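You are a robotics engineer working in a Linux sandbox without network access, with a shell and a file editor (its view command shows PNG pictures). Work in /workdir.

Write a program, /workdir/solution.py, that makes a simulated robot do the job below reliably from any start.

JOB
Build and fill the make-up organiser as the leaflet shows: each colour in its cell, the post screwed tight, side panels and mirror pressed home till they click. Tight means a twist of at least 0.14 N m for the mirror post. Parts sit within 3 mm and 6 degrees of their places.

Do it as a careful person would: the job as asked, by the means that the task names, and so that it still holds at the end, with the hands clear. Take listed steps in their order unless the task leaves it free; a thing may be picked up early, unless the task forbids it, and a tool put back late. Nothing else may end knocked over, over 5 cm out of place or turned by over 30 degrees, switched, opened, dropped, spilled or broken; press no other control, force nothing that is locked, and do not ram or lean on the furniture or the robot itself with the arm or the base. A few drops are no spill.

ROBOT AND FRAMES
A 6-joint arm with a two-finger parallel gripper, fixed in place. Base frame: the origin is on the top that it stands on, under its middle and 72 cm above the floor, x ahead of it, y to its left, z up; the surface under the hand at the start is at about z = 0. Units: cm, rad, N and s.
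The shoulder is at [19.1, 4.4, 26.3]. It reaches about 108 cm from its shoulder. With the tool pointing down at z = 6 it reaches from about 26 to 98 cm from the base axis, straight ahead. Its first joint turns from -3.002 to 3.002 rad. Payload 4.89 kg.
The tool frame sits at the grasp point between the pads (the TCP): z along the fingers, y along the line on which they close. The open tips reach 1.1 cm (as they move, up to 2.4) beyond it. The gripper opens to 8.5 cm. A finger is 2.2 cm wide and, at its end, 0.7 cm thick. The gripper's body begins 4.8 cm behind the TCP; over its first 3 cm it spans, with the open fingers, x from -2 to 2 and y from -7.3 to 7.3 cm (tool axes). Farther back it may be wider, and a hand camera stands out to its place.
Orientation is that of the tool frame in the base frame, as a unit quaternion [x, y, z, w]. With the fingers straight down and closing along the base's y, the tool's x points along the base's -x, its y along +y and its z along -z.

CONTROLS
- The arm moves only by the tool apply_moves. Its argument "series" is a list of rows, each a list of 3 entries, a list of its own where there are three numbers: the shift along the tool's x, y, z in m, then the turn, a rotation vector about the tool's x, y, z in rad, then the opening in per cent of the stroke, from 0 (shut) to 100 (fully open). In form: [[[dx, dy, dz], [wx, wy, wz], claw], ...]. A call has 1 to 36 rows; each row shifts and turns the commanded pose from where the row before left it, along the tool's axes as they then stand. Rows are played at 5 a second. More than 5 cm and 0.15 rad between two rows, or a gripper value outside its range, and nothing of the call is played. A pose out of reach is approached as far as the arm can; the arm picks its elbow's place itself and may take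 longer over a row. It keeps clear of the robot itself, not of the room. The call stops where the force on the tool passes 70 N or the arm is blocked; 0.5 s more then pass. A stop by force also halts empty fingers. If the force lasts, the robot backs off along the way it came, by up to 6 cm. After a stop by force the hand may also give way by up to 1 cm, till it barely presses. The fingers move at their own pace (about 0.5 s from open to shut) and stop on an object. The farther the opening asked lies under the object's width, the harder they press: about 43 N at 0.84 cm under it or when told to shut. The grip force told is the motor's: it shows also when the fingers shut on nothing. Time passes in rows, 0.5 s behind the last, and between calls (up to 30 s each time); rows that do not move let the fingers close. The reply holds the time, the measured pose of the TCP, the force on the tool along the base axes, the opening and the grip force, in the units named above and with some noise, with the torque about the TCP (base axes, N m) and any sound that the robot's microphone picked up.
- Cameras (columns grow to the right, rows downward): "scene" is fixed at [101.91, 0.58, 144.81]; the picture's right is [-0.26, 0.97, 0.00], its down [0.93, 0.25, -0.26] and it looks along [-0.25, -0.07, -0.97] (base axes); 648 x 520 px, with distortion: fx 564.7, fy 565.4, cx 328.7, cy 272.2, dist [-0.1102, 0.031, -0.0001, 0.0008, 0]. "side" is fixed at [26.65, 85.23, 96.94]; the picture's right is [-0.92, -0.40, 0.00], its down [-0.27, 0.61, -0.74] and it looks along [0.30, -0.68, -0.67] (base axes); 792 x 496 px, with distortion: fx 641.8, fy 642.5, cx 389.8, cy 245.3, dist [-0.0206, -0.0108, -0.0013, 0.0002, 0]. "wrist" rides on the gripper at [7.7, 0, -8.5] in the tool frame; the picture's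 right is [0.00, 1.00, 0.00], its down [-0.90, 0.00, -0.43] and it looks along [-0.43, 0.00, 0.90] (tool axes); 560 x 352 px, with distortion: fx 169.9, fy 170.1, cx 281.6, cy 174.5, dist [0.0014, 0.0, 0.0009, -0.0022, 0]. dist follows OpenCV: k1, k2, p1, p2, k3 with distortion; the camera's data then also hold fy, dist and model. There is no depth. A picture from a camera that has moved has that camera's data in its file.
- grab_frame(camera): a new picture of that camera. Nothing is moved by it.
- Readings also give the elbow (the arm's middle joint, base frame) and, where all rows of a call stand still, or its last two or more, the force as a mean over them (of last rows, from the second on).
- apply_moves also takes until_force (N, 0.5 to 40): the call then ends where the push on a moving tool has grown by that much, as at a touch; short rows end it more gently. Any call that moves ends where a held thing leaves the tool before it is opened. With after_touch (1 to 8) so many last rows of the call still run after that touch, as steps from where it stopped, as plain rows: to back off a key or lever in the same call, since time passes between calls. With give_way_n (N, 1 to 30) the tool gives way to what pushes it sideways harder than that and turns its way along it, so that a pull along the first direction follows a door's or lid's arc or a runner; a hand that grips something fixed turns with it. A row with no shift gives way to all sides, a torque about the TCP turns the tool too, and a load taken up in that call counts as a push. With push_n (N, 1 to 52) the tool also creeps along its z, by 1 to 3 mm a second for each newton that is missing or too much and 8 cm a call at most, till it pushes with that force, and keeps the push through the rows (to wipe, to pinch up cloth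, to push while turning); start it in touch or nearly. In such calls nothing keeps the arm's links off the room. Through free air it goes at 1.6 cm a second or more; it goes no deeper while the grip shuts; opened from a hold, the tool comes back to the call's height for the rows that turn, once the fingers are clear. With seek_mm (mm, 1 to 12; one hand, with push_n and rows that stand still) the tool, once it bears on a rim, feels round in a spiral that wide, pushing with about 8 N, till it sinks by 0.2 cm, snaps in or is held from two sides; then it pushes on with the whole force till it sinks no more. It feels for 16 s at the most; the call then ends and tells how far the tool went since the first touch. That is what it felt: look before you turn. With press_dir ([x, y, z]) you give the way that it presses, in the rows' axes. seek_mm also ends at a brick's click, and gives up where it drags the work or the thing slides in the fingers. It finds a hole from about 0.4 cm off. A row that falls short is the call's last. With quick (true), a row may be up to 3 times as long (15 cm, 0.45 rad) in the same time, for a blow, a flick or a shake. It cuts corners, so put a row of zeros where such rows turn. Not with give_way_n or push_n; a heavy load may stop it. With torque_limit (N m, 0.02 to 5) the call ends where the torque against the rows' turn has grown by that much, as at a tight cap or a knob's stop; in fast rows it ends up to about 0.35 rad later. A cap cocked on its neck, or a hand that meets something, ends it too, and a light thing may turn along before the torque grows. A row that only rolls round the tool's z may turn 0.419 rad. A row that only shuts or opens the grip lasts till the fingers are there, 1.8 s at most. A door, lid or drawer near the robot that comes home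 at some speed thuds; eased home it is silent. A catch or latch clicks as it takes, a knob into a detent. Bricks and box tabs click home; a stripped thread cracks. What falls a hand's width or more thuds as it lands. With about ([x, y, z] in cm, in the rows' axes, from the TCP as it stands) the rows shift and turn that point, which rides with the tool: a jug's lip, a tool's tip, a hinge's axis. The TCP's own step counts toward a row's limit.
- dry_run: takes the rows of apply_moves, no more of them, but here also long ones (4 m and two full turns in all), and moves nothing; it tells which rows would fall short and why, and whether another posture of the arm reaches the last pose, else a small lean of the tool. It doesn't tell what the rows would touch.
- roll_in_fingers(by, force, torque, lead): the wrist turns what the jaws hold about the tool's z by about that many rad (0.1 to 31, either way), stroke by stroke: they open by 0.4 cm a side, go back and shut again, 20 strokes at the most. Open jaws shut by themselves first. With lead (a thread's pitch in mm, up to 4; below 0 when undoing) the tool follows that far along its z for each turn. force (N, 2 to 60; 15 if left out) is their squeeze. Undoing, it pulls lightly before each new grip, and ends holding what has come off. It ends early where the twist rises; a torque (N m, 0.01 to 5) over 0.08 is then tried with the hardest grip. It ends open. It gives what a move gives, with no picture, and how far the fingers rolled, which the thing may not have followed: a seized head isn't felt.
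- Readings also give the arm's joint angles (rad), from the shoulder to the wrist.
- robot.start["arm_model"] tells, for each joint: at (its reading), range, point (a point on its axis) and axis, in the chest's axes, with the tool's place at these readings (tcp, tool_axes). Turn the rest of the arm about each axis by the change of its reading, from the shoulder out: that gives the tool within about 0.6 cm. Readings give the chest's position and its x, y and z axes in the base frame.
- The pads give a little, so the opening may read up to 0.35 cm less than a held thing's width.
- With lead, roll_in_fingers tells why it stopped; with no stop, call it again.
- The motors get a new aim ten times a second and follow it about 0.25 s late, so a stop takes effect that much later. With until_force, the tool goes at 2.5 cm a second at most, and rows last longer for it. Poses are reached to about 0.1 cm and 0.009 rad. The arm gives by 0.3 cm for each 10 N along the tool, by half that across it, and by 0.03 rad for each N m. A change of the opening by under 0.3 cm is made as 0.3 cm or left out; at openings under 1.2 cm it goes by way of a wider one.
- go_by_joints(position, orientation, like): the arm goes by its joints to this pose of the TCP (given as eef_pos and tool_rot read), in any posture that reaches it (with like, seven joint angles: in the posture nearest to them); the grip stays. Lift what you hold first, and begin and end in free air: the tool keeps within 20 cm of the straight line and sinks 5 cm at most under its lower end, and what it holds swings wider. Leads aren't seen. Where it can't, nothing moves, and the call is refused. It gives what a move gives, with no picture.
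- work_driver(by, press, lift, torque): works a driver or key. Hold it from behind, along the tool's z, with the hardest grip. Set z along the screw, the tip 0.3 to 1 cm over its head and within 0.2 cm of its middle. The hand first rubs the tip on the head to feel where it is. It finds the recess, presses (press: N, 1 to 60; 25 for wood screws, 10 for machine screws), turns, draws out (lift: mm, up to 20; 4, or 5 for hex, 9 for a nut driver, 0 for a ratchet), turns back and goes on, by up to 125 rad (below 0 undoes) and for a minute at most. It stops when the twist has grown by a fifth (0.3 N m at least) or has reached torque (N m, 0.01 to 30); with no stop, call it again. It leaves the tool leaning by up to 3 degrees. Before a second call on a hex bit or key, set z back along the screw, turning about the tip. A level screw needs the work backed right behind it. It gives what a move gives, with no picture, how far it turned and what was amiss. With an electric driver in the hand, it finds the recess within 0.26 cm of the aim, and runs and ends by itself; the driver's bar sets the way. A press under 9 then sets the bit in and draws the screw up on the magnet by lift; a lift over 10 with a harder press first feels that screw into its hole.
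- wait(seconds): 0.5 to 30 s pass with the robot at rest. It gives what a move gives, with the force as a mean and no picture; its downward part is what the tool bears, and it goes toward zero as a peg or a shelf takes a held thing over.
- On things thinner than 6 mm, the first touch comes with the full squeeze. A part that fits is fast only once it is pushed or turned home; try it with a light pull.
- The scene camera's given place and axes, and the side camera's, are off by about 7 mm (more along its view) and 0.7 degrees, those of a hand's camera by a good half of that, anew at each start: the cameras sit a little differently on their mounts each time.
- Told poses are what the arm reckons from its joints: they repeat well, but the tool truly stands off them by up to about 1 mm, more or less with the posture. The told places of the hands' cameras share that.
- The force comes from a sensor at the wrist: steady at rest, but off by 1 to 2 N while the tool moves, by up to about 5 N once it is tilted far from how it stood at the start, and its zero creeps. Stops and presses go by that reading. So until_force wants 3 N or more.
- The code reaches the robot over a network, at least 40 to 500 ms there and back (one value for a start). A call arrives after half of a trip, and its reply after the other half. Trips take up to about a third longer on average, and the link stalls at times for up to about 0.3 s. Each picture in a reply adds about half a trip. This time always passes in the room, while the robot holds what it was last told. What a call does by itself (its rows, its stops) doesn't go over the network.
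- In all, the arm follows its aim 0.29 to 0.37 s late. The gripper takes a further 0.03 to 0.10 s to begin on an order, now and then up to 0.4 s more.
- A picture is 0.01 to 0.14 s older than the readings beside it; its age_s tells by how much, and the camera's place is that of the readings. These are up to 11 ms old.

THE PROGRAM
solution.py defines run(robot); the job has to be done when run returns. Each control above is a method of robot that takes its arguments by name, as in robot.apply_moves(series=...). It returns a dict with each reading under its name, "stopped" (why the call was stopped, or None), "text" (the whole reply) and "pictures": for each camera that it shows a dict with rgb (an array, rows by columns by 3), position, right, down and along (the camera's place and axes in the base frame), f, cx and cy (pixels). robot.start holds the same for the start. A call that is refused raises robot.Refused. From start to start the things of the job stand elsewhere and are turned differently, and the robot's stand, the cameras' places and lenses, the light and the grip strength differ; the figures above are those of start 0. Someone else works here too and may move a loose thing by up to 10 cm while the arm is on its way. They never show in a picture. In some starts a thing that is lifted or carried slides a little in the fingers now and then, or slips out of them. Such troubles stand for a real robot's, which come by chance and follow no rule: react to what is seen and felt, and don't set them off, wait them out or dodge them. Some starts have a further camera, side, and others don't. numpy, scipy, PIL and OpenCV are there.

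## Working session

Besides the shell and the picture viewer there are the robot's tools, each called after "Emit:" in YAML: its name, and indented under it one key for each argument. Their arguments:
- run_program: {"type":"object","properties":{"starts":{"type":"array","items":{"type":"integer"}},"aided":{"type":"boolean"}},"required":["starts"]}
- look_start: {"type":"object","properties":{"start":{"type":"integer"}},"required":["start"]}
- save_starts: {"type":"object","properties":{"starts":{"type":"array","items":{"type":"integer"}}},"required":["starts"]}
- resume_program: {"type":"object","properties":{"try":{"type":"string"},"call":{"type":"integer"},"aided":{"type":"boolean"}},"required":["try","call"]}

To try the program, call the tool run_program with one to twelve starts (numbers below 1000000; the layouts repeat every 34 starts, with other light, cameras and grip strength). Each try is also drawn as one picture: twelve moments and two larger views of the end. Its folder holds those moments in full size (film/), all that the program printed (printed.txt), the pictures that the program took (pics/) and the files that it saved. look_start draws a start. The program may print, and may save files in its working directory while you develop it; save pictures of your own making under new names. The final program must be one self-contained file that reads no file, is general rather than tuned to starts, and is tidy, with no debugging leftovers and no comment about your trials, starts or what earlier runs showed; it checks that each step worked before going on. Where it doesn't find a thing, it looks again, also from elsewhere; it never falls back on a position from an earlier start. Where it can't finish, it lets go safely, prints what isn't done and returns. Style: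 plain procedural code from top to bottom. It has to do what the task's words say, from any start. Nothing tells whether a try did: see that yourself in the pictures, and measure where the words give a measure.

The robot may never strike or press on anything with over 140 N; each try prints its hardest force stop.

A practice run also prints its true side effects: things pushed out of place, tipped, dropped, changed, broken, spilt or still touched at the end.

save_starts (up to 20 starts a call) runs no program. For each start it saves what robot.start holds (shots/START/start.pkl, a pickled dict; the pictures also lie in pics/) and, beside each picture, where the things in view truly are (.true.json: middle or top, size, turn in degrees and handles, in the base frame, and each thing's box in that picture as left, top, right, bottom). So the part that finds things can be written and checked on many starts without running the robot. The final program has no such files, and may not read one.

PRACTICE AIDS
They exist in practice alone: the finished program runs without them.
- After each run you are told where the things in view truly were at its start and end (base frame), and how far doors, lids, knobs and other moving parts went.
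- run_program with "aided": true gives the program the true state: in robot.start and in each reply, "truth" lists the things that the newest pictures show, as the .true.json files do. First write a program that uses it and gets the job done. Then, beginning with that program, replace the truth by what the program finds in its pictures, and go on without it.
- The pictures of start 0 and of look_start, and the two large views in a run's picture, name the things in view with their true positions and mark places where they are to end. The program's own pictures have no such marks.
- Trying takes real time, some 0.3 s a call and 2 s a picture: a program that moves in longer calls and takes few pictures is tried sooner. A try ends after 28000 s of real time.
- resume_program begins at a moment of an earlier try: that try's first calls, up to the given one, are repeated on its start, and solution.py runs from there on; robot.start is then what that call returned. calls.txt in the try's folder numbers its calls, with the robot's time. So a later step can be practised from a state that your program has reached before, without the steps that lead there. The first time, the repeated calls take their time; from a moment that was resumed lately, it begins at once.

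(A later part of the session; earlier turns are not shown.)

```bash
cd /workdir; sed -n 620,1000p solution.py
```

```text
        for view, (points, paints) in zip(views, skins):
            own = points[paints == paint]
            if len(own):
                total += len(own) * likeness(job, view, project(view, apply(poses, thinned(own, most))), paint).mean(-1)
                count += len(own)
        logs, weights = logs + np.log((total + 0.3) / (count + 2) + 0.02) * count ** 0.5, weights + count ** 0.5
    return np.exp(logs / weights) if weights else 0.0


def edge_map(view, blur):
    """Each pixel's edge as a complex number: its strength, at twice its angle."""
    blur = 0.7 * 1.5 ** round(max(0, np.log(blur / 0.7) / np.log(1.5)))
    if blur not in view.edges:
        shades = view.soft / (cv2.blur(view.soft.mean(2), (3, 3))[..., None] + 30)
        down, right = np.gradient(shades, axis=(0, 1))
        edges = -((right + 1j * down) ** 2).sum(2)
        edges *= np.clip((np.sqrt(np.abs(edges)) - 0.04) / 0.12, 0, 1) / (np.abs(edges) + 1e-9)
        edges = cv2.GaussianBlur(np.dstack([edges.real, edges.imag]), (0, 0), blur) @ [1, 1j] * max(1, 0.8 * blur)
        view.edges[blur] = (edges / np.maximum(np.abs(edges), 1)).astype(np.complex64)
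    return view.edges[blur]


def clues(job, views, grid, step, paints):
    """For each point of the grid: how much the views show an edge along each of WAYS, and each paint."""
    signs = np.zeros((len(WAYS) + len(paints),) + grid.shape[:3], np.float32)
    weights = np.full(grid.shape[:3], 0.3, np.float32)
    for view in views:
        scale = step * pixels_per_cm(view, grid.mean((0, 1, 2)))
        for level, points in enumerate(grid):
            pixels, weight = project(view, points), in_sight(view, points, []) * min(1, scale / 2.5)
            edges = (at_pixels(edge_map(view, 0.5 * scale), pixels).conj() * weight).astype(np.complex64)
            slopes = [*np.gradient(pixels, axis=(1, 0)), project(view, points + step * Z) - pixels]
            along = np.tensordot(WAYS, np.array(slopes) @ [1, 1j], 1).astype(np.complex64) + 1e-6
            signs[:len(WAYS), level] += (edges * along / along.conj()).real
            for k, paint in enumerate(paints, len(WAYS)):
                signs[k, level] += weight * likeness(job, view, pixels, paint)
            weights[level] += weight
    signs /= weights
    return np.maximum(signs, 0, out=signs)


def candidates(job, views, thing, centre, reach, count):
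    """The likeliest poses in which the thing could rest within reach of the centre."""
    step = max(0.5, thing.radius / 14, reach / 50)
    rim, levels = int(thing.radius / step) + 1, int(np.ptp(thing.heights) / step) + 1
    tall = max(np.ptp(apply(rest, thing.points)[:, 2]) for rest in thing.rests) + 0.6
    side = np.arange(-int(reach / step) - rim, int(reach / step) + rim + 1)
    z, y, x = np.meshgrid(np.arange(levels + int(tall / step) + 2), side, side, indexing='ij', copy=False)
    grid = np.stack([x, y, z], -1) * step + (*centre[:2], thing.heights[0])
    paints = [paint for paint in PAINTS if paint in thing.paints and paint != 'glass']
    shares = np.array([np.sum(thing.paints == paint) for paint in paints]) / np.sum(thing.paints != 'glass')
    filled = np.array([solid_gaps(points, standing(job, thing)) < 0.1 for points in grid])
    signs = clues(job, views, grid, step, paints)
    signs *= ~filled
    tops = cv2.dilate((grid[..., 2] * filled).max(0), np.ones((rim, rim)))
    allowed = (grid[:levels, ..., 2] < tops + 0.8) & (np.maximum(np.abs(x[0]), np.abs(y[0])) * step < reach)
    signs, strides = signs.ravel(), np.array([1, len(side), len(side) ** 2, z.size])
    first = rim * (1 + len(side))

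    def mean_sign(points, channels):
        cells = np.column_stack([np.round(points / step).astype(int), channels]) @ strides + first
        total = np.zeros(allowed.size - 2 * first, np.float32)
        for cell in np.unique(cells):
            total += signs[cell:cell + len(total)]
        return total / len(np.unique(cells))

    found = []
    for rest in thing.rests:
        sweep = 2 * np.pi / (len(thing.turns) if abs(rest[2, 2]) > 0.99 else 1)
        for turned in spin(np.arange(0, sweep, 1.2 * step / thing.radius)) @ rest:
            pose = turned @ frame(-thing.middle)
            pose = raised(pose, -apply(pose, thing.edges[0])[:, 2].min())
            points, ways = (thinned(some, 70) for some in thing.edges)
            score = 0.15 + mean_sign(apply(pose, points), np.abs(ways @ pose[:3, :3].T @ WAYS.T).argmax(1))
            for k, paint in enumerate(paints):
                points = thinned(thing.points[(thing.paints == paint) & (thing.normals @ pose[2, :3] > -0.3)], 24)
                if len(points):
                    score *= (0.1 + mean_sign(apply(pose, points), [len(WAYS) + k] * len(points))) ** shares[k]
            score = np.pad(score, first).reshape(allowed.shape) * allowed
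            for _ in range(4):
                _, row, column = best = np.unravel_index(score.argmax(), score.shape)
                found.append((score[best], frame(grid[best]) @ pose))
                score[:, max(0, row - rim):row + rim, max(0, column - rim):column + rim] = 0
    poses = []
    for _, pose in sorted(found, key=lambda pair: -pair[0]):
        near = [other for other in poses if norm(place_of(other - pose, thing.middle)) < 1.5 * thing.radius]
        tilted_alike = sum(other[2, :3] @ pose[2, :3] > 0.99 for other in near)
        if len(poses) < count and len(near) < 9 and tilted_alike < (2 if len(thing.rests) > 1 else 6):
            if all(np.any(misplacement(thing, pose, other) > (3 * step, 0.4)) for other in near):
                poses.append(pose)
    return poses


def misplacement(thing, pose, goal):
    """How far, and by what angle, a thing at this pose is from the goal, or from what looks the same."""
    angle = norm(twist(inv(goal @ thing.turns) @ pose)[:, 3:], axis=1).min()
    if len(thing.turns) > 2:
        angle = np.arccos(np.clip(pose[:3, 2] @ goal[:3, 2], -1, 1))
    return np.array([norm(place_of(pose, thing.middle) - place_of(goal, thing.middle)), angle])


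def unclaimed(view, solids, centre, reach, hiding=()):
    """The view, blind along the edges that the solids within reach of the centre account for."""
    claimed = np.zeros(view.blocked.shape, np.uint8)
    solids = [solid for solid in solids if solid_gaps(centre[None], [solid], reach + 4) < reach + 4]
    for thing, pose in solids:
        column, row = np.round(seen_edges(view, thing, pose, solids + list(hiding))[1]).astype(int).T
        claimed[row, column] = 1
    size = 5 if pixels_per_cm(view, centre) > 8 else 3
    claimed = cv2.dilate(claimed, cv2.getStructuringElement(cv2.MORPH_ELLIPSE, (size, size)))
    return Record(**dict(vars(view), blocked=view.blocked * (1 - claimed)))


def ground(point, solids):
    """The height of what lies under the point."""
    drops = [first_hit(thing.shapes, place_of(inv(pose), point), -pose[2:3, :3])[0] for thing, pose in solids]
    return point[2] - min(drops + [point[2]])


def slid(views, thing, pose, others, reaches=(0.5, 0.3, 0.15)):
    """Fits a thing by sliding and turning it on the level."""
    return fit(views, thing, pose, LEVEL, reaches, others, frame(place_of(pose, thing.middle)))


def matched(views, thing, pose, others):
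    """The share of the thing's edges that the views show just where this pose has them."""
    return fit(views, thing, pose, np.full(6, 1e-4), [0], others)[1]


def rest_gap(thing, poses, others, most):
    """How far the thing floats over what is around it; negative as far as it is sunk into that."""
    points = apply(poses, thinned(thing.edges[0], most))
    heights = points[..., 2] - np.clip(points[..., 2], -0.3, 0)
    return np.minimum(solid_gaps(points, others, 2), heights).min(-1)


def shaken(job, views, thing, pose, others, spreads):
    """Tries poses all about this one, by each spread in turn, and closes in on those that show and rest best."""
    for spread in spreads:
        pivot = frame(place_of(pose, thing.middle))
        edges = [[thinned(some, 70) for some in seen_edges(view, thing, pose, others)] for view in views]
        skins = [seen_skin(view, thing, pose, others) for view in views]
        steps = job.dice.normal(size=(150, 6)) * spread / np.repeat([1, 0.8 * thing.radius], 3)
        for _ in range(3):
            trials = pivot @ frame(steps[:, :3], steps[:, 3:]) @ inv(pivot) @ pose
            score = np.ones(len(trials))
            for view, (points, _, normals) in zip(views, edges):
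                signs = at_pixels(edge_map(view, 0.3 * spread * pixels_per_cm(view, pivot[:3, 3])),
                                  project(view, apply(trials, points)))
                score += np.maximum(-(signs.conj() * (normals @ [1, 1j]) ** 2).real, 0).sum(1)
            score *= np.sqrt(agreement(job, views, skins, trials, 25))
            score /= 1 + 0.3 * np.maximum(np.abs(rest_gap(thing, trials, others, 40)) - 0.15, 0)
            best = steps[np.argsort(score)[-15:]]
            steps = best.mean(0) + job.dice.normal(size=(150, 15)) @ (best - best.mean(0)) * 0.3
        pose = pivot @ frame(*np.split(best.mean(0), 2)) @ inv(pivot) @ pose
    return pose


def levelled(thing, pose, others):
    """The thing turned about its middle onto its nearest face or side, and set on what is under it."""
    if len(thing.turns) > 2 and abs(pose[2, 2]) < 0.99:
        pose = pose @ spin(-np.arctan2(pose[2, 0], pose[2, 1]))
    up = pose[2, :3]
    axis = np.cross(np.round(up / np.abs(up).max() * 0.5001), up)
    pose = pose @ frame(thing.middle, unit(axis) * np.arcsin(min(norm(axis), 1))) @ frame(-thing.middle)
    return raised(pose, ground(place_of(pose, thing.middle), others) - apply(pose, thing.edges[0])[:, 2].min())


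def settled(views, thing, pose, others):
    """Fits a thing closely from this pose on: level and on the ground if it nearly is."""
    pose, _ = fit(views, thing, pose, [1, 1, 1, 0.2, 0.2, 0.2], (0.2, 0.15, 0.15), others, pose @ frame(thing.middle))
    level = levelled(thing, pose, others)
    if np.all(misplacement(thing, pose, level) < (0.25, 0.08)):
        return slid(views, thing, level, others, (0.2, 0.15))[0]
    return pose


def merit(job, views, thing, pose, others):
    """How well the thing at this pose shows in the views (0 to 1); less if it is tilted, floating or sunk."""
    worth = agreement(job, views, [seen_skin(view, thing, pose, others) for view in views], pose)
    worth = min(worth, 0.45 + 0.5 * worth) * (1 if pose[2, 2] > 0.99 else 0.85)
    worth /= 1 + 2 * max(abs(rest_gap(thing, pose, others, 400)) - 0.2, 0)
    worth *= max(0, 1 - 2 * np.mean(solid_gaps(apply(pose, thing.points - 0.15 * thing.normals), others) < 0))
    if worth < FOUND:
        return worth / 2
    bare = [unclaimed(view, others, place_of(pose, thing.middle), thing.radius, [(thing, pose)]) for view in views]
    return worth * matched(bare, thing, pose, others)


def look_alikes(thing, pose):
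    """The thing turned over or round on the spot."""
    turns = [2 * X] + ([] if len(thing.turns) > 1 else [2 * Y, 2 * Z] + [Z, -Z] * bool(thing.half[1] > thing.half[0]))
    centre = thing.points.mean(0)
    return pose @ frame(centre, QUARTER * np.array(turns)) @ frame(-centre)


def find(job, views, thing, centre, reach, likely=()):
    """Looks for the thing at the likely poses and, unless it is there beyond doubt, within reach of the centre.

    A pose that is turned or placed like a likely one is favoured. Returns whether the thing is found.
    """
    others, found = standing(job, thing) + in_hand(job), []

    def weigh(pose):
        worth = merit(job, views, thing, pose, others)
        length = sum(len(seen_edges(view, thing, pose, others)[0]) for view in views)
        favour = max([np.cumprod(misplacement(thing, pose, other)[::-1] < (0.1, 0.6)).sum() for other in likely] + [0])
        found.append(Record(pose=pose, merit=worth, rank=worth * length ** 0.4 * 1.15 ** favour))

    def best(count):
        return sorted(found, key=lambda trial: -trial.rank)[:count]

    def refine(pose, spreads):
        weigh(settled(views, thing, shaken(job, views, thing, pose, others, spreads), others))

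    flat = len(thing.rests) == 1
    for pose in likely:
        weigh(slid(views, thing, pose, others)[0])
        if not flat:
            refine(pose, (0.5, 0.25))
    if not found or best(1)[0].merit < CERTAIN:
        bare = [unclaimed(view, others, centre, 1.4 * reach) for view in views]
        for k, pose in enumerate(candidates(job, bare, thing, centre, reach, 10 if flat else 30)):
            if k > 2 and best(1)[0].merit > CERTAIN:
                break
            if flat:
                weigh(slid(views, thing, raised(pose, -pose[2, 3]), others, (1.5, 0.9, 0.6, 0.3, 0.15))[0])
            else:
                refine(pose, (0.8, 0.35))
    if flat:
        for shift in (1.1, 0.55, 0.5):
            for pose in best(1)[0].pose @ frame(shift * np.array([X, -X, Y, -Y])):
                weigh(slid(views, thing, pose, others, (0.3, 0.15, 0.15))[0])
    else:
        for trial in best(3):
            refine(trial.pose, (0.5, 0.25))
        pose = best(1)[0].pose
        for other in [levelled(thing, pose, others), *look_alikes(thing, pose)]:
            refine(other, (0.5, 0.25))
    thing.merit = best(1)[0].merit
    if thing.merit > FOUND:
        thing.pose = best(1)[0].pose
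    return thing.merit > FOUND


# ---------------------------------------------------------------------------------------------
# Keeping clear

CRUISE = 17                                  # a height at which the empty hand passes over any loose part
SAG = 3                                      # how far a part can slide down between the pads and still be held


def standing(job, but=None):
    """(thing, pose) of everything that has been found and isn't in the hand."""
    return [(thing, thing.pose) for thing in job.things
            if thing.pose is not None and thing is not but and thing is not job.held]


def in_hand(job):
    return [(job.held, job.tool @ job.hold)] if job.held else []


def obstacles(job, but=None):
    return standing(job, but) + job.unseen


def solid_gaps(points, solids, margin=1.0):
    """How far points lie from the nearest solid, as far as that is within the margin."""
    least = np.full(points.shape[:-1], np.inf)
    low, high = points.reshape(-1, 3).min(0), points.reshape(-1, 3).max(0)
    for thing, pose in solids:
        middle, reach = place_of(pose, thing.middle), np.abs(pose[:3, :3]) @ (thing.half + np.max(margin))
        if np.any((middle - reach > high) | (middle + reach < low)):
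            continue
        local = apply(inv(pose), points)
        near = (np.abs(local - thing.middle) - thing.half).max(-1) < margin
        least[near] = np.minimum(least[near], distance(thing.shapes, local[near]))
    return least


def gaps(balls, solids):
    """How near each set of balls comes to the table or to one of the solids, up to 2 cm."""
    centres, radii = balls[..., :3], balls[..., 3]
    return (np.minimum(solid_gaps(centres, solids, radii + 2), centres[..., 2]) - radii).min(-1, initial=2)


def room(job, tools, balls, solids):
    """The gap left by the hand and the arm at each tool pose (below 0 if out of reach), and the joint angles."""
    gap, joints = gaps(placed(balls, tools), solids), np.zeros((len(tools), 6))
    free = gap > 0
    if free.any():
        joints[free], reached = solve_joints(job.arm, tools[free])
        arm_gap = gaps(arm_balls(job.arm, joints[free]), solids) - 0.5
        gap[free] = np.where(reached, np.minimum(gap[free], arm_gap), -1)
    return gap, joints


def moving_balls(job):
    balls = hand_balls(max(job.width, job.opening))
    if job.held is None:
        return balls
    return np.vstack([balls, np.insert(apply(job.hold, job.held.points[::2]), 3, 0.8, axis=1)])


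def hoisted(job, pose, height):
    """The joint angles that bring the pose up to this height, drawn in as far as the reach asks."""
    inward = unit((job.arm.points[0] - pose[:3, 3]) * (1, 1, 0))
    poses = frame(np.outer(np.arange(0, 16, 0.5), inward)) @ raised(pose, max(0, height - pose[2, 3]))
    joints, reached = solve_joints(job.arm, poses)
    return joints[reached.argmax()]


def cells(points):
    return tuple(np.moveaxis(np.clip(2 * points[..., :2] + 250, 0, 499).astype(int), -1, 0))


def low_ways(job, goal):
    """Rows of tool poses to the goal that hug the ground and bend round what is tall.

    The first are those from which the held part, if it slips, falls least far and farthest from the table's edge.
    """
    tops = np.zeros((500, 500))
    for thing, pose in obstacles(job):
        points = apply(pose, thing.points)
        np.maximum.at(tops, cells(points), points[:, 2])
    tops = cv2.dilate(tops, cv2.getStructuringElement(cv2.MORPH_ELLIPSE, (7, 7)))
    balls, way = moving_balls(job), (goal - job.aim)[:3, 3] * (1, 1, 0)
    ends = solve_joints(job.arm, np.array([job.aim, goal]))[0]
    count = int(max(norm(way) / 2, np.abs(ends[1] - ends[0]).max() / 0.12)) + 3
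    straight = posture(job.arm, np.linspace(*ends, count))[0]
    straight[:, :3, 3] = np.linspace(job.aim[:3, 3], goal[:3, 3], count) * (1, 1, 0)
    along, ways = np.linspace(0, np.pi, count), []
    ramps = 2 * np.maximum(np.abs(np.subtract.outer(range(count), range(count))) - 1, 0)
    for bow in range(-10, 11, 2):
        for wave in range(-6, 7, 2):
            path = frame(np.outer(bow * np.sin(along) + wave * np.sin(2 * along), unit(np.cross(Z, way)))) @ straight
            centres = apply(path, balls[:, :3])
            lifts = (tops[cells(centres)] + balls[:, 3] - centres[..., 2]).max(1) + SAG
            lifts[[0, -1]] = np.maximum(lifts[[0, -1]], (job.aim[2, 3], goal[2, 3]))
            lifts = (lifts - ramps).max(1)
            outward = np.abs(place_of(inv(job.layout) @ path)[:, 1] + 2)
            length = norm(np.diff(path[:, :3, 3], axis=0), axis=1).sum()
            ways.append((np.mean(lifts + 0.5 * np.maximum(outward - 9, 0)) + 0.12 * length, raised(path, lifts)))
    return [path for _, path in sorted(ways, key=lambda pair: pair[0])]


def travel(job, goal):
    """Goes to the goal by a low way if a part is held; else up, across and down, no higher than it has to."""
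    balls, solids = moving_balls(job), obstacles(job)
    for path in low_ways(job, goal)[:10] if job.held else ():
        gap, joints = room(job, path, balls, solids)
        if gap.min() > 0.2 and np.abs(np.diff(joints, axis=0)).max() < 0.5:
            legs = [line(one, other, 2.5) for one, other in zip([job.aim, *path], [*path, goal])]
            follow(job, [*np.concatenate(legs), goal])
            return
    empty_and_far = job.held is None and norm((goal - job.aim)[:2, 3]) > 12
    for height in np.arange(max(min(job.aim[2, 3], goal[2, 3]), CRUISE * empty_and_far), 45, 2):
        ends = np.array([hoisted(job, pose, height) for pose in (job.aim, goal)])
        fine = posture(job.arm, np.linspace(*ends, 20))[0]
        steps = twist(inv(fine[:-1]) @ fine[1:])
        count = int(20 * max(norm(steps[:, :3], axis=1).max() / 4, norm(steps[:, 3:], axis=1).max() / 0.14)) + 1
        joints = np.linspace(*ends, 3 * count + 1)
        path = posture(job.arm, joints)[0]
        if min(gaps(placed(balls, path), solids).min(), gaps(arm_balls(job.arm, joints), solids).min()) > 1.5:
            break
    rise = line(job.aim, path[0], 3) if height > job.aim[2, 3] else path[:0]
    fall = line(path[-1], goal, 3) if height > goal[2, 3] else line(path[-4], goal, 4.5)
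    across = path[3::3] if height > goal[2, 3] else path[3:-1:3]
    follow(job, [*rise, *across, *fall, goal])


def vantage(job, point, far, heading, pitch=0.0):
    """A free pose from which the hand's camera sees the point from this far, turned and pitched about as asked."""
    turns, pitches = (each.ravel() for each in np.meshgrid(np.arange(-6, 6) * np.pi / 6, np.arange(-4, 5) / 4))
    tools = frame(point) @ spin(heading + turns) @ DOWN @ frame(turn=np.outer(pitches, Y))
    tools = tools @ frame((0.14 * far - 7.7, 0, 8.5 - far))
    free = room(job, tools, moving_balls(job), obstacles(job))[0] > 1
    if not free.any():
        if far > 60:
            raise Setback('there is no place to look from')
        return vantage(job, point, far + 5, heading, pitch)
```

```bash
cd /workdir; sed -n 1000,1400p solution.py
```

```text
        return vantage(job, point, far + 5, heading, pitch)
    return tools[free][(0.4 * np.abs(turns) + np.abs(pitches - pitch))[free].argmin()]


def heading_of(pose):
    return np.arctan2(pose[1, 0], pose[0, 0])


# ---------------------------------------------------------------------------------------------
# The steps of the leaflet, and the ways of holding each part

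CLOSING = dict(x=spin(QUARTER) @ DOWN, y=DOWN, z=frame(turn=QUARTER * X) @ DOWN)
UPRIGHT, ON_SIDE, ON_END, IN_SLOT, ON_POST = frame(turn=QUARTER * np.array([0 * X, -X, Y, Y, 0 * X]))
TAKING, LEAVING = 1.3, 0.8                   # how much wider than a part the fingers open to take it and to leave it


def grips(closing, width, points, depth, cost=0.0, pitches=range(24), flips=(0, np.pi), sides=(0,)):
    """Grips that close along an axis of the part and reach so deep past a point, pitched in steps of 15 degrees.

    sides says where across the pads that point may lie.
    """
    hands = [frame(point) @ CLOSING[closing] @ frame(turn=pitch * np.pi / 12 * Y) @ spin(flip)
             @ frame((side, 0, depth - tip_length(width)))
             for point in points for pitch in pitches for flip in flips for side in sides]
    return Record(width=width, opening=min(width + TAKING, STROKE), cost=cost, hands=np.array(hands))


def corner_grips(closing, width, points, depth=0.1, cost=0.3):
    return grips(closing, width, points, depth, cost, sides=(-1, 1))


def round_grips(width, heights, depth, cost=0.0, **more):
    return grips('y', width, np.outer(heights, Z), depth, cost, flips=(0,), **more)


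def end_grips(length):
    return grips('z', length, [length / 2 * Z], 0.3, 0.8, pitches=[0])


def rolled(grip, angles):
    """The grips turned about the part's z."""
    grip.hands = (spin(angles)[:, None] @ grip.hands).reshape(-1, 4, 4)
    return grip


def on_face(xs, zs):
    return [(x, 0, z) for x in xs for z in zs]


def new_part(name, shapes, turns, home, entry, leeway, board, fitting, moving, seats=(), fastening=None,
             stages=(UPRIGHT, ON_END), way=-Z, handover=(0, 0, 0)):
    """A part that enters its place along way, for so many cm, till the fingers leave it at home plus handover.

    Stopping less than leeway short of that, it is surely in. fitting are the grips that will do for this;
    moving are further ones, which only serve to set it down in one of the rests that stages lists.
    """
    rests = [frame(turn=k * np.pi / 6 * X) for k in (range(7) if turns > 1 else range(-5, 7))]
    rests += [] if turns > 2 else [ON_END, inv(ON_END)][:3 - turns]
    for grip in moving:
        grip.opening = min(grip.width + LEAVING, STROKE)
    return new_thing(name, shapes, turns, rests, (-1, 7), home=home, entry=entry, leeway=leeway, board=board,
                     fitting=fitting, moving=moving, seats=seats, fastening=fastening, stages=stages, way=way,
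                     handover=handover, known=False, strayed=False, done=False)


def leaflet_steps(left, right):
    """The parts in the order in which the leaflet has them fitted."""
    parts = [new_part(
        'long divider', LONG_SHAPES, 2, frame(TRAY), 2.2, 1.6, left,
        [grips('y', 0.4, [2.2 * Z], 0.8), grips('y', 0.4, [(3.8, 0, 2.2)], 0.8, 0.3)],
        [corner_grips('z', 3, on_face((0, 3.8, 5.2), [1.5])),
         corner_grips('y', 0.4, on_face((0, 3.8, 5.2), (0.4, 2.6)))],
        [LONG_SEAT], stages=(UPRIGHT, IN_SLOT))]
    parts += [new_part(
        f'{name} short divider', SHORT_SHAPES, 2, frame(TRAY + x * X, QUARTER * Z), 3, 1.6, left,
        [grips('y', 0.4, [(1.9, 0, 2.2)], 0.8), grips('y', 0.4, [(1.9, 0, 2.6)], 0.5, 0.4)],
        [corner_grips('z', 3, on_face((1.2, 2.6, 3.4), [1.5])),
         corner_grips('y', 0.4, on_face((1.2, 3.4), (0.4, 2.6))),
         corner_grips('x', 7.8, on_face([0], (0.6, 2.4)), cost=0.8)],
        SHORT_SEATS, stages=(UPRIGHT, IN_SLOT)) for x, name in ((-1.9, 'left'), (1.9, 'right'))]
    parts += [new_part(
        f'{name} side panel', SIDE_SHAPES, 2, frame(STAND + (x, 0, -0.8), QUARTER * Z), 0.8, 0.45, right,
        [grips('y', 0.6, [4.4 * Z], 1)],
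        [corner_grips('x', 5.8, on_face([0], (0.6, 2.4, 3.6, 4.3)), 0.15),
         corner_grips('y', 0.6, on_face((0, 2.4), (0.5, 2.4, 4.3))),
         corner_grips('z', 5.8, [(0.7, 0, 2.9)], 0.15), corner_grips('z', 4.8, [(2.4, 0, 2.4)], 0.15, 0.6),
         corner_grips('x', 2.4, [5.2 * Z], 0.15, 0.6)],
        SIDE_SEATS, 'click') for x, name in ((-3.2, 'left'), (3.2, 'right'))]
    parts.append(new_part(
        'top panel', TOP_SHAPES, 2, frame(STAND + (ROOF - FLOOR) * Z), 1, 0.6, right,
        [grips('y', 5.8, [0.4 * Z], 0.25), grips('y', 5.8, [(2, 0, 0.4)], 0.25, 0.3),
         corner_grips('y', 5.8, on_face((0, 2.5), [0.4]), 0.2)],
        [corner_grips('y', 5.8, [(3.9, 0, 0.4)], 0.15), corner_grips('z', 0.8, [(3.9, -2.3, 0.4), (3.9, 2.3, 0.4)])]))
    parts.append(new_part(
        'drawer', DRAWER_SHAPES, 1, frame(STAND), 4.1, 0.6, right,
        [grips('x', 5.6, [(0, -1.7, 2.2)], 0.9)],
        [grips('x', 5.6, [(0, 0, 2.2), (0, 1.5, 2.2)], 0.7), grips('y', 5.6, on_face((-1.9, 1.9), [2.2]), 0.6),
         grips('z', 3.68, [(x, y, 1.84) for x in (-2, 2) for y in (-2, 2)], 0.5, 0.5)],
        fastening='slide', stages=(UPRIGHT, ON_SIDE), way=Y, handover=(0, -2.8, 0.14)))
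    parts += [new_part(
        f'{colour} bottle', bottle_shapes(colour), 24, frame(TRAY + (x, y, 0)), 3, 1.6, left,
        [round_grips(1.5, [5.7], 1.1), round_grips(1.5, [6], 0.6, 0.2), round_grips(1.5, [4.9], 0.6, 0.3)],
        [round_grips(3.06, [1.9], 0.7, 0.3), round_grips(3.06, [0.8, 2.6], 0.3, 0.6),
         round_grips(1.5, [5, 6.5], 0.25, 0.6), end_grips(6.9)])
        for y, row in zip((1.9, -1.9), ROWS) for x, colour in zip((-3.8, 0, 3.8), row)]
    parts.append(new_part(
        'brush cup', CUP_SHAPES, 24, frame(RING), 0.6, 0.3, right,
        [round_grips(4.8, [5.8], 1.2), round_grips(4.8, [3.6], 0.9, 0.2)],
        [round_grips(4.8, [1, 3.6, 6.4], 0.4, 0.5), end_grips(7.2)]))
    parts.append(new_part(
        'ring dish', DISH_SHAPES, 24, frame(STAND + (ROOF + 0.8 - FLOOR) * Z), 0.6, 0.3, right,
        [round_grips(4, [1.4], 0.6), round_grips(4, [1.4], 0.3, 0.3)],
        [round_grips(4, [0.5, 1.4], 0.2, 0.5), end_grips(2.6)]))
    parts.append(new_part(
        'mirror post', POST_SHAPES, 24, frame(STUD), 1.15, 0.75, right,
        [round_grips(2.4, [8.6], 0.9, pitches=[0])],
        [round_grips(2.4, [8.6], 0.5), round_grips(1.15, [5.5], 0.4), round_grips(1.15, [2.8, 4.2, 6.3], 0.25, 0.4),
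         round_grips(2.15, [0.7], 0.3, 0.6)],
        [POST_SEAT], 'screw'))
    parts.append(new_part(
        'mirror', MIRROR_SHAPES, 1, frame(STUD + 9.5 * Z), 1.2, 0.75, right,
        [grips('y', 1, [9.2 * Z], 1)],
        [grips('y', 1, on_face((-2.7, 2.7), (3.9, 9.2)) + on_face((-3.8, 3.8), [6.55]), 0.6),
         grips('x', 1.6, [0.45 * Z, 0.75 * Z], 0.45), rolled(grips('x', 1.6, [0.4 * Z], 0.15, 0.5), (-0.26, 0, 0.26))],
        [MIRROR_SEAT], 'click', (UPRIGHT, ON_POST)))
    parts[-1].rests += [frame(turn=roll * Y) for roll in (-1, 1)]       # it can stand on its rim, like a wheel
    return parts


def new_job(robot):
    wood = np.array([0.19, -0.38, 5.1]), 0.1        # any pale wood, till the base has been seen
    job = Record(robot=robot, arm=arm_model(robot.start), held=None, opening=STROKE, clicked=False, unseen=[],
                 dice=np.random.default_rng(0),
                 mounts=dict(wrist=np.eye(4), scene=np.eye(4)), balances=dict(wrist=wood, scene=wood),
                 base=new_thing('base', BASE_SHAPES), leaflet=new_thing('leaflet', LEAFLET_SHAPES),
                 boards=[new_thing('left board', LEFT_BOARD_SHAPES, side=-1),
                         new_thing('right board', RIGHT_BOARD_SHAPES, side=1)])
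    job.parts = leaflet_steps(*job.boards)
    stand = new_thing('stand', ROBOT_STAND_SHAPES, pose=np.eye(4))
    job.things = [stand, job.base, job.leaflet, *job.boards, *job.parts]
    read(job, robot.start)
    job.aim = job.tool
    return job


# ---------------------------------------------------------------------------------------------
# Finding the kit

def find_base(job):
    """Finds the base in the fixed camera's picture, swinging the arm aside if it is in the way."""
    axis = frame(job.arm.points[0])
    start = raised(job.aim, max(0, 36 - job.aim[2, 3]))
    for swing in (0, 0.6, -0.6, 1.2):
        if swing:
            move(job, raised(job.aim, start[2, 3] - job.aim[2, 3]))
            travel(job, axis @ spin(swing * np.sign(-job.arm.at[0])) @ inv(axis) @ start)
        view = look(job, 'scene')
        if find(job, [view], job.base, 30 * X, 75) and job.base.merit > SURE:
            balance(job, [view])
            return view
    raise Setback('the base is nowhere to be seen')


def fit_mount(job, views, centre):
    """Fits the base and the hand camera's mount together, from one guess at the mount after another."""
    base, mount, fits = job.base, job.mounts['wrist'], []
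    for guess in frame(job.dice.normal(size=(16, 3)) * (0.3, 0.3, 0.6)):
        mount[:] = guess
        for view in views:
            view.pose = view.told @ mount
        find(job, views, base, centre, 4)
        pose, share = fit(views, base, raised(base.pose, -base.pose[2, 3]), LEVEL, (1, 0.7, 0.4, 0.3, 0.15, 0.15),
                          mount=mount)
        fits.append((share, pose, mount.copy()))
        if share > 0.8:
            break
    share, base.pose, mount[:] = max(fits, key=lambda trial: trial[0])
    for view in views:
        view.pose = view.told @ mount
    return share > 0.62


def calibrate(job):
    """Finds how both cameras sit on their mounts, from views of the base from all sides while it stays in place."""
    base = job.base
    find_base(job)
    job.layout = job.leaflet.pose = sighted = base.pose
    job.unseen, aside = [(new_thing('unseen', UNSEEN_SHAPES), job.layout)], job.aim
    for _ in range(4):
        before, views = sighted, []
        for turn, pitch in ((0, 0), (1, 0.5), (2, 0), (-1, -0.5)):
            travel(job, vantage(job, place_of(before, (-3, 0, FLOOR)), 19, heading_of(before) + turn * QUARTER, pitch))
            views.append(look(job))
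        travel(job, aside)
        overview, sighted = find_base(job), base.pose
        if np.any(misplacement(base, sighted, before) > (0.4, 0.02)):
            continue
        balance(job, views)
        if fit_mount(job, views, sighted[:3, 3]):
            balance(job, views)
            error = base.pose @ inv(sighted)
            job.layout = job.leaflet.pose = error @ job.layout
            overview.pose = error @ overview.told
            job.mounts['scene'] = inv(overview.told) @ overview.pose
            fit([overview], base, base.pose, np.full(6, 1e-5), (0.7, 0.4, 0.4), mount=job.mounts['scene'])
            return
    raise Setback('the base does not show clearly')


def find_board(job, views, board):
    """Finds a board beside the base, turned the same way as that."""
    beside = place_of(job.layout, 30 * board.side * X)
    if find(job, views, board, beside, 15) and board.pose[:3, 0] @ job.layout[:3, 0] < 0:
        find(job, views, board, beside, 15, [board.pose @ spin(np.pi)])


def spot(job, views, part, centre, reach):
    """Looks for the part. It counts as known if it shows clearly, or shows again where it was."""
    before = part.pose
    likely = [] if part.board.pose is None else [part.board.pose @ seat for seat in part.seats]
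    likely += [job.base.pose @ part.home] + ([] if before is None else [before])
    find(job, views, part, centre, reach, [pose for pose in likely if norm((pose[:3, 3] - centre)[:2]) < reach])
    again = before is not None and np.all(misplacement(part, part.pose, before) < (0.8, 0.15))
    part.known = part.merit > (FOUND if again else SURE)
    return part.known


def seated(job, views, part):
    """Looks for the part in its holders on the board. Returns whether it shows in one of them."""
    others = standing(job, part)
    for seat in part.seats if part.board.pose is not None else ():
        pose = slid(views, part, part.board.pose @ seat, others)[0]
        worth = merit(job, views, part, pose, others)
        if worth > max(part.merit, FOUND):
            part.pose, part.merit, part.known = pose, worth, worth > SURE
    return part.pose is not None


def survey(job):
    """Finds the boards to either side of the base, and the parts on and around them."""
    views = {-1: [], 1: []}
    for side in (1, -1):
        for x, y in ((23, -13), (37, -4)):
            point = place_of(job.layout, (x * side, y, BOARD))
            travel(job, vantage(job, point, 27, heading_of(job.layout) + QUARTER))
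            views[side].append(look(job))
        views[-side].append(look(job, 'scene'))
    job.unseen = []
    for board in job.boards:
        find_board(job, views[board.side], board)
        for part in sorted(job.parts, key=lambda part: not len(part.seats)):
            if part.board is board and not seated(job, views[board.side], part):
                spot(job, views[board.side], part, place_of(job.layout, 30 * board.side * X), 26)


# ---------------------------------------------------------------------------------------------
# Choosing a grip

SPARE_PLACES = frame([(x, y, 0) for x in (-9, 0, 9) for y in (-12.5, 13)])      # on the mat, before and behind the base
LIFT = SAG + 1.5                             # brings a part out of its holder, even if it slides


def lean_costs(tools):
    """What it costs to hold the hand off the vertical, and to close the fingers off the level."""
    lean, slope = np.arccos(np.clip(-tools[..., 2, 2], -1, 1)), np.abs(tools[..., 2, 1])
    return np.where((lean < 1.65) & (slope < 0.87), lean ** 2 + slope + 2 * slope ** 2, np.inf)


def tool_costs(job, tools, checks):
    """What it costs to be in each of the tool poses.

    Each check is a shift, a distance back along the fingers, an opening, and solids to keep clear of there.
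    """
    costs = lean_costs(tools)
    for shift, back, opening, solids in checks:
        left = np.isfinite(costs)
        if left.any():
            balls = hand_balls(min(opening, STROKE))
            gap, joints = room(job, frame(shift) @ tools[left] @ frame(-back * Z), balls, solids)
            winding = 0.002 * np.abs(joints[:, 5] - job.joints[5]) + 0.1 * np.maximum(np.abs(joints[:, 5]) - 2.5, 0)
            costs[left] += np.where(gap > 0.08, 0.4 * np.maximum(0.5 - gap, 0) + winding, np.inf)
    return costs


def takes(job, part, kinds):
    """The ways of taking the part by these kinds of grip, each in the best of the part's like-looking poses."""
    poses, others, everything, ways = part.pose @ part.turns, obstacles(job, part), obstacles(job), []
    for grip in kinds:
        checks = [(0 * Z, back, grip.opening, everything) for back in (0, 1.5, 3.5, 7)]
        checks += [(lift * Z, 0, grip.width, others) for lift in (0, 2, LIFT)]
        for hand, costs in zip(grip.hands, tool_costs(job, poses @ grip.hands[:, None], checks)):
            if costs.min() < np.inf:
                ways.append(Record(cost=grip.cost + costs.min(), grip=grip, hand=hand, pose=poses[costs.argmin()]))
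    return ways


def easiest_put(job, part, hand, width, goals, back):
    """The cost of bringing the part to one of the goals from so far back, and the best of them."""
    others = obstacles(job, part)
    costs = tool_costs(job, goals @ hand, [(back * share, 0, width, others) for share in (0, 0.5, 1)]
                       + [(0 * Z, far, width + LEAVING, others) for far in (0, 1.5, 3.5, 7)])
    return costs.min(), goals[costs.argmin()]


def choose(job, part, ways, goals, back):
    """The easiest of the ways of taking the part that also brings it to one of the goals, if there is any."""
    bounds = [way.cost + lean_costs(goals @ way.hand).min(initial=np.inf) for way in ways]
    best, least = None, np.inf
    for k in np.argsort(bounds)[:60]:
        if bounds[k] >= least - 0.05:
            break
        way = ways[k]
        putting, goal = easiest_put(job, part, way.hand, way.grip.width, goals, back)
        if way.cost + putting < least:
            best, least = Record(**vars(way), goal=goal, final=False), way.cost + putting
    return best


def spare_poses(job, part, rest):
    """Free poses in which the part can be set down in this rest: on the mat, in a slot of the base or on the post."""
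    if rest is IN_SLOT:
        poses = job.base.pose @ frame([STAND + (x, 0, -0.8) for x in (-3.2, 3.2)])[:, None] @ spin([QUARTER, -QUARTER])
    elif rest is ON_POST:
        return raised(job.base.pose @ part.home, 0.7) @ spin(np.arange(24) * np.pi / 12)
    else:
        poses = job.layout @ SPARE_PLACES[:, None] @ spin(np.arange(8) * np.pi / 4)
    rests = rest @ spin([0] if rest is UPRIGHT or len(part.turns) == 1 else [0, np.pi]) @ frame(-part.middle)
    rests = raised(rests, -apply(rests, part.edges[0])[..., 2].min(1))
    poses = (poses[:, :, None] @ rests).reshape(-1, 4, 4)
    gap = solid_gaps(apply(raised(poses, 0.1), part.points), obstacles(job, part), 2).min(1)
    return poses[gap > (0.03 if rest is IN_SLOT else 1.5)]


def first_step(job, part, stages):
    """How to take the part so as to bring it home, at once or by way of these rests; None if there is no way."""
    start, ways = part.pose, takes(job, part, part.fitting)
    homes = job.base.pose @ frame(part.handover) @ part.home @ part.turns
    choice = choose(job, part, ways, homes, job.base.pose[:3, :3] @ (-part.way * (part.entry + 1)))
    if choice:
        choice.final = True
        return choice
    ways += takes(job, part, part.moving) if stages else []
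    for k, rest in enumerate(stages):
        goals = spare_poses(job, part, rest)
        for _ in range(5):
            choice = choose(job, part, ways, goals, 2 * Z)
            if choice is None:
                break
            part.pose = choice.goal
            onward, part.pose = first_step(job, part, stages[:k]), start
            if onward:
                return choice
            goals = goals[[misplacement(part, goal, choice.goal)[1] > 0.1 or job.dice.random() < 0.3 for goal in goals]]
    return None


def plan(job, part):
    """How to take the part next: towards its home or else, as it lies, to where there is more room."""
    choice = first_step(job, part, part.stages)
    if choice is None:
        goals = spare_poses(job, part, frame(turn=twist(part.pose)[3:]))
        goals = goals[job.dice.random(len(goals)) < 0.3]
        choice = choose(job, part, takes(job, part, part.fitting + part.moving), goals, 2 * Z)
    return choice


# ---------------------------------------------------------------------------------------------
# Keeping track

BETWEEN_PADS = (0.1, 0.05, 0.1, 0.003, 0.05, 0.003)       # the slack of a held part, in the tool's axes


def at_home(job, part):
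    off, angle = misplacement(part, part.pose, job.base.pose @ part.home)
    return off < (0.25 if part.fastening == 'slide' else 0.42) and angle < 0.1


def views_of(job, point, far):
    """Two pictures of the point, from different sides."""
    views, heading = [], heading_of(job.aim) + np.pi
    if job.held is None:
        job.opening = STROKE
    for turn, pitch in ((0, 0.25), (-np.sign(job.joints[5]) * QUARTER, -0.25)):
        travel(job, vantage(job, point, far, heading - turn, pitch))
        views.append(look(job))
    return views


def follow_base(job, views):
    """Finds the base anew, as it lies loose; what has been fitted goes with it. Returns whether it shows."""
    base, before = job.base, job.base.pose
    fitted = [(part, inv(before) @ part.pose) for part in job.parts if part.done]

    def lay(pose):
        base.pose = pose
        for part, seat in fitted:
            part.pose = pose @ seat

    if max(view.pose[2, 3] for view in views) < 8:        # seen edge-on, it can be checked but not measured
        return matched(views, base, before, standing(job, base) + in_hand(job)) > 0.35
    pose, share = slid(views, base, before, standing(job, base) + in_hand(job), (0.6, 0.3, 0.15, 0.15))
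```

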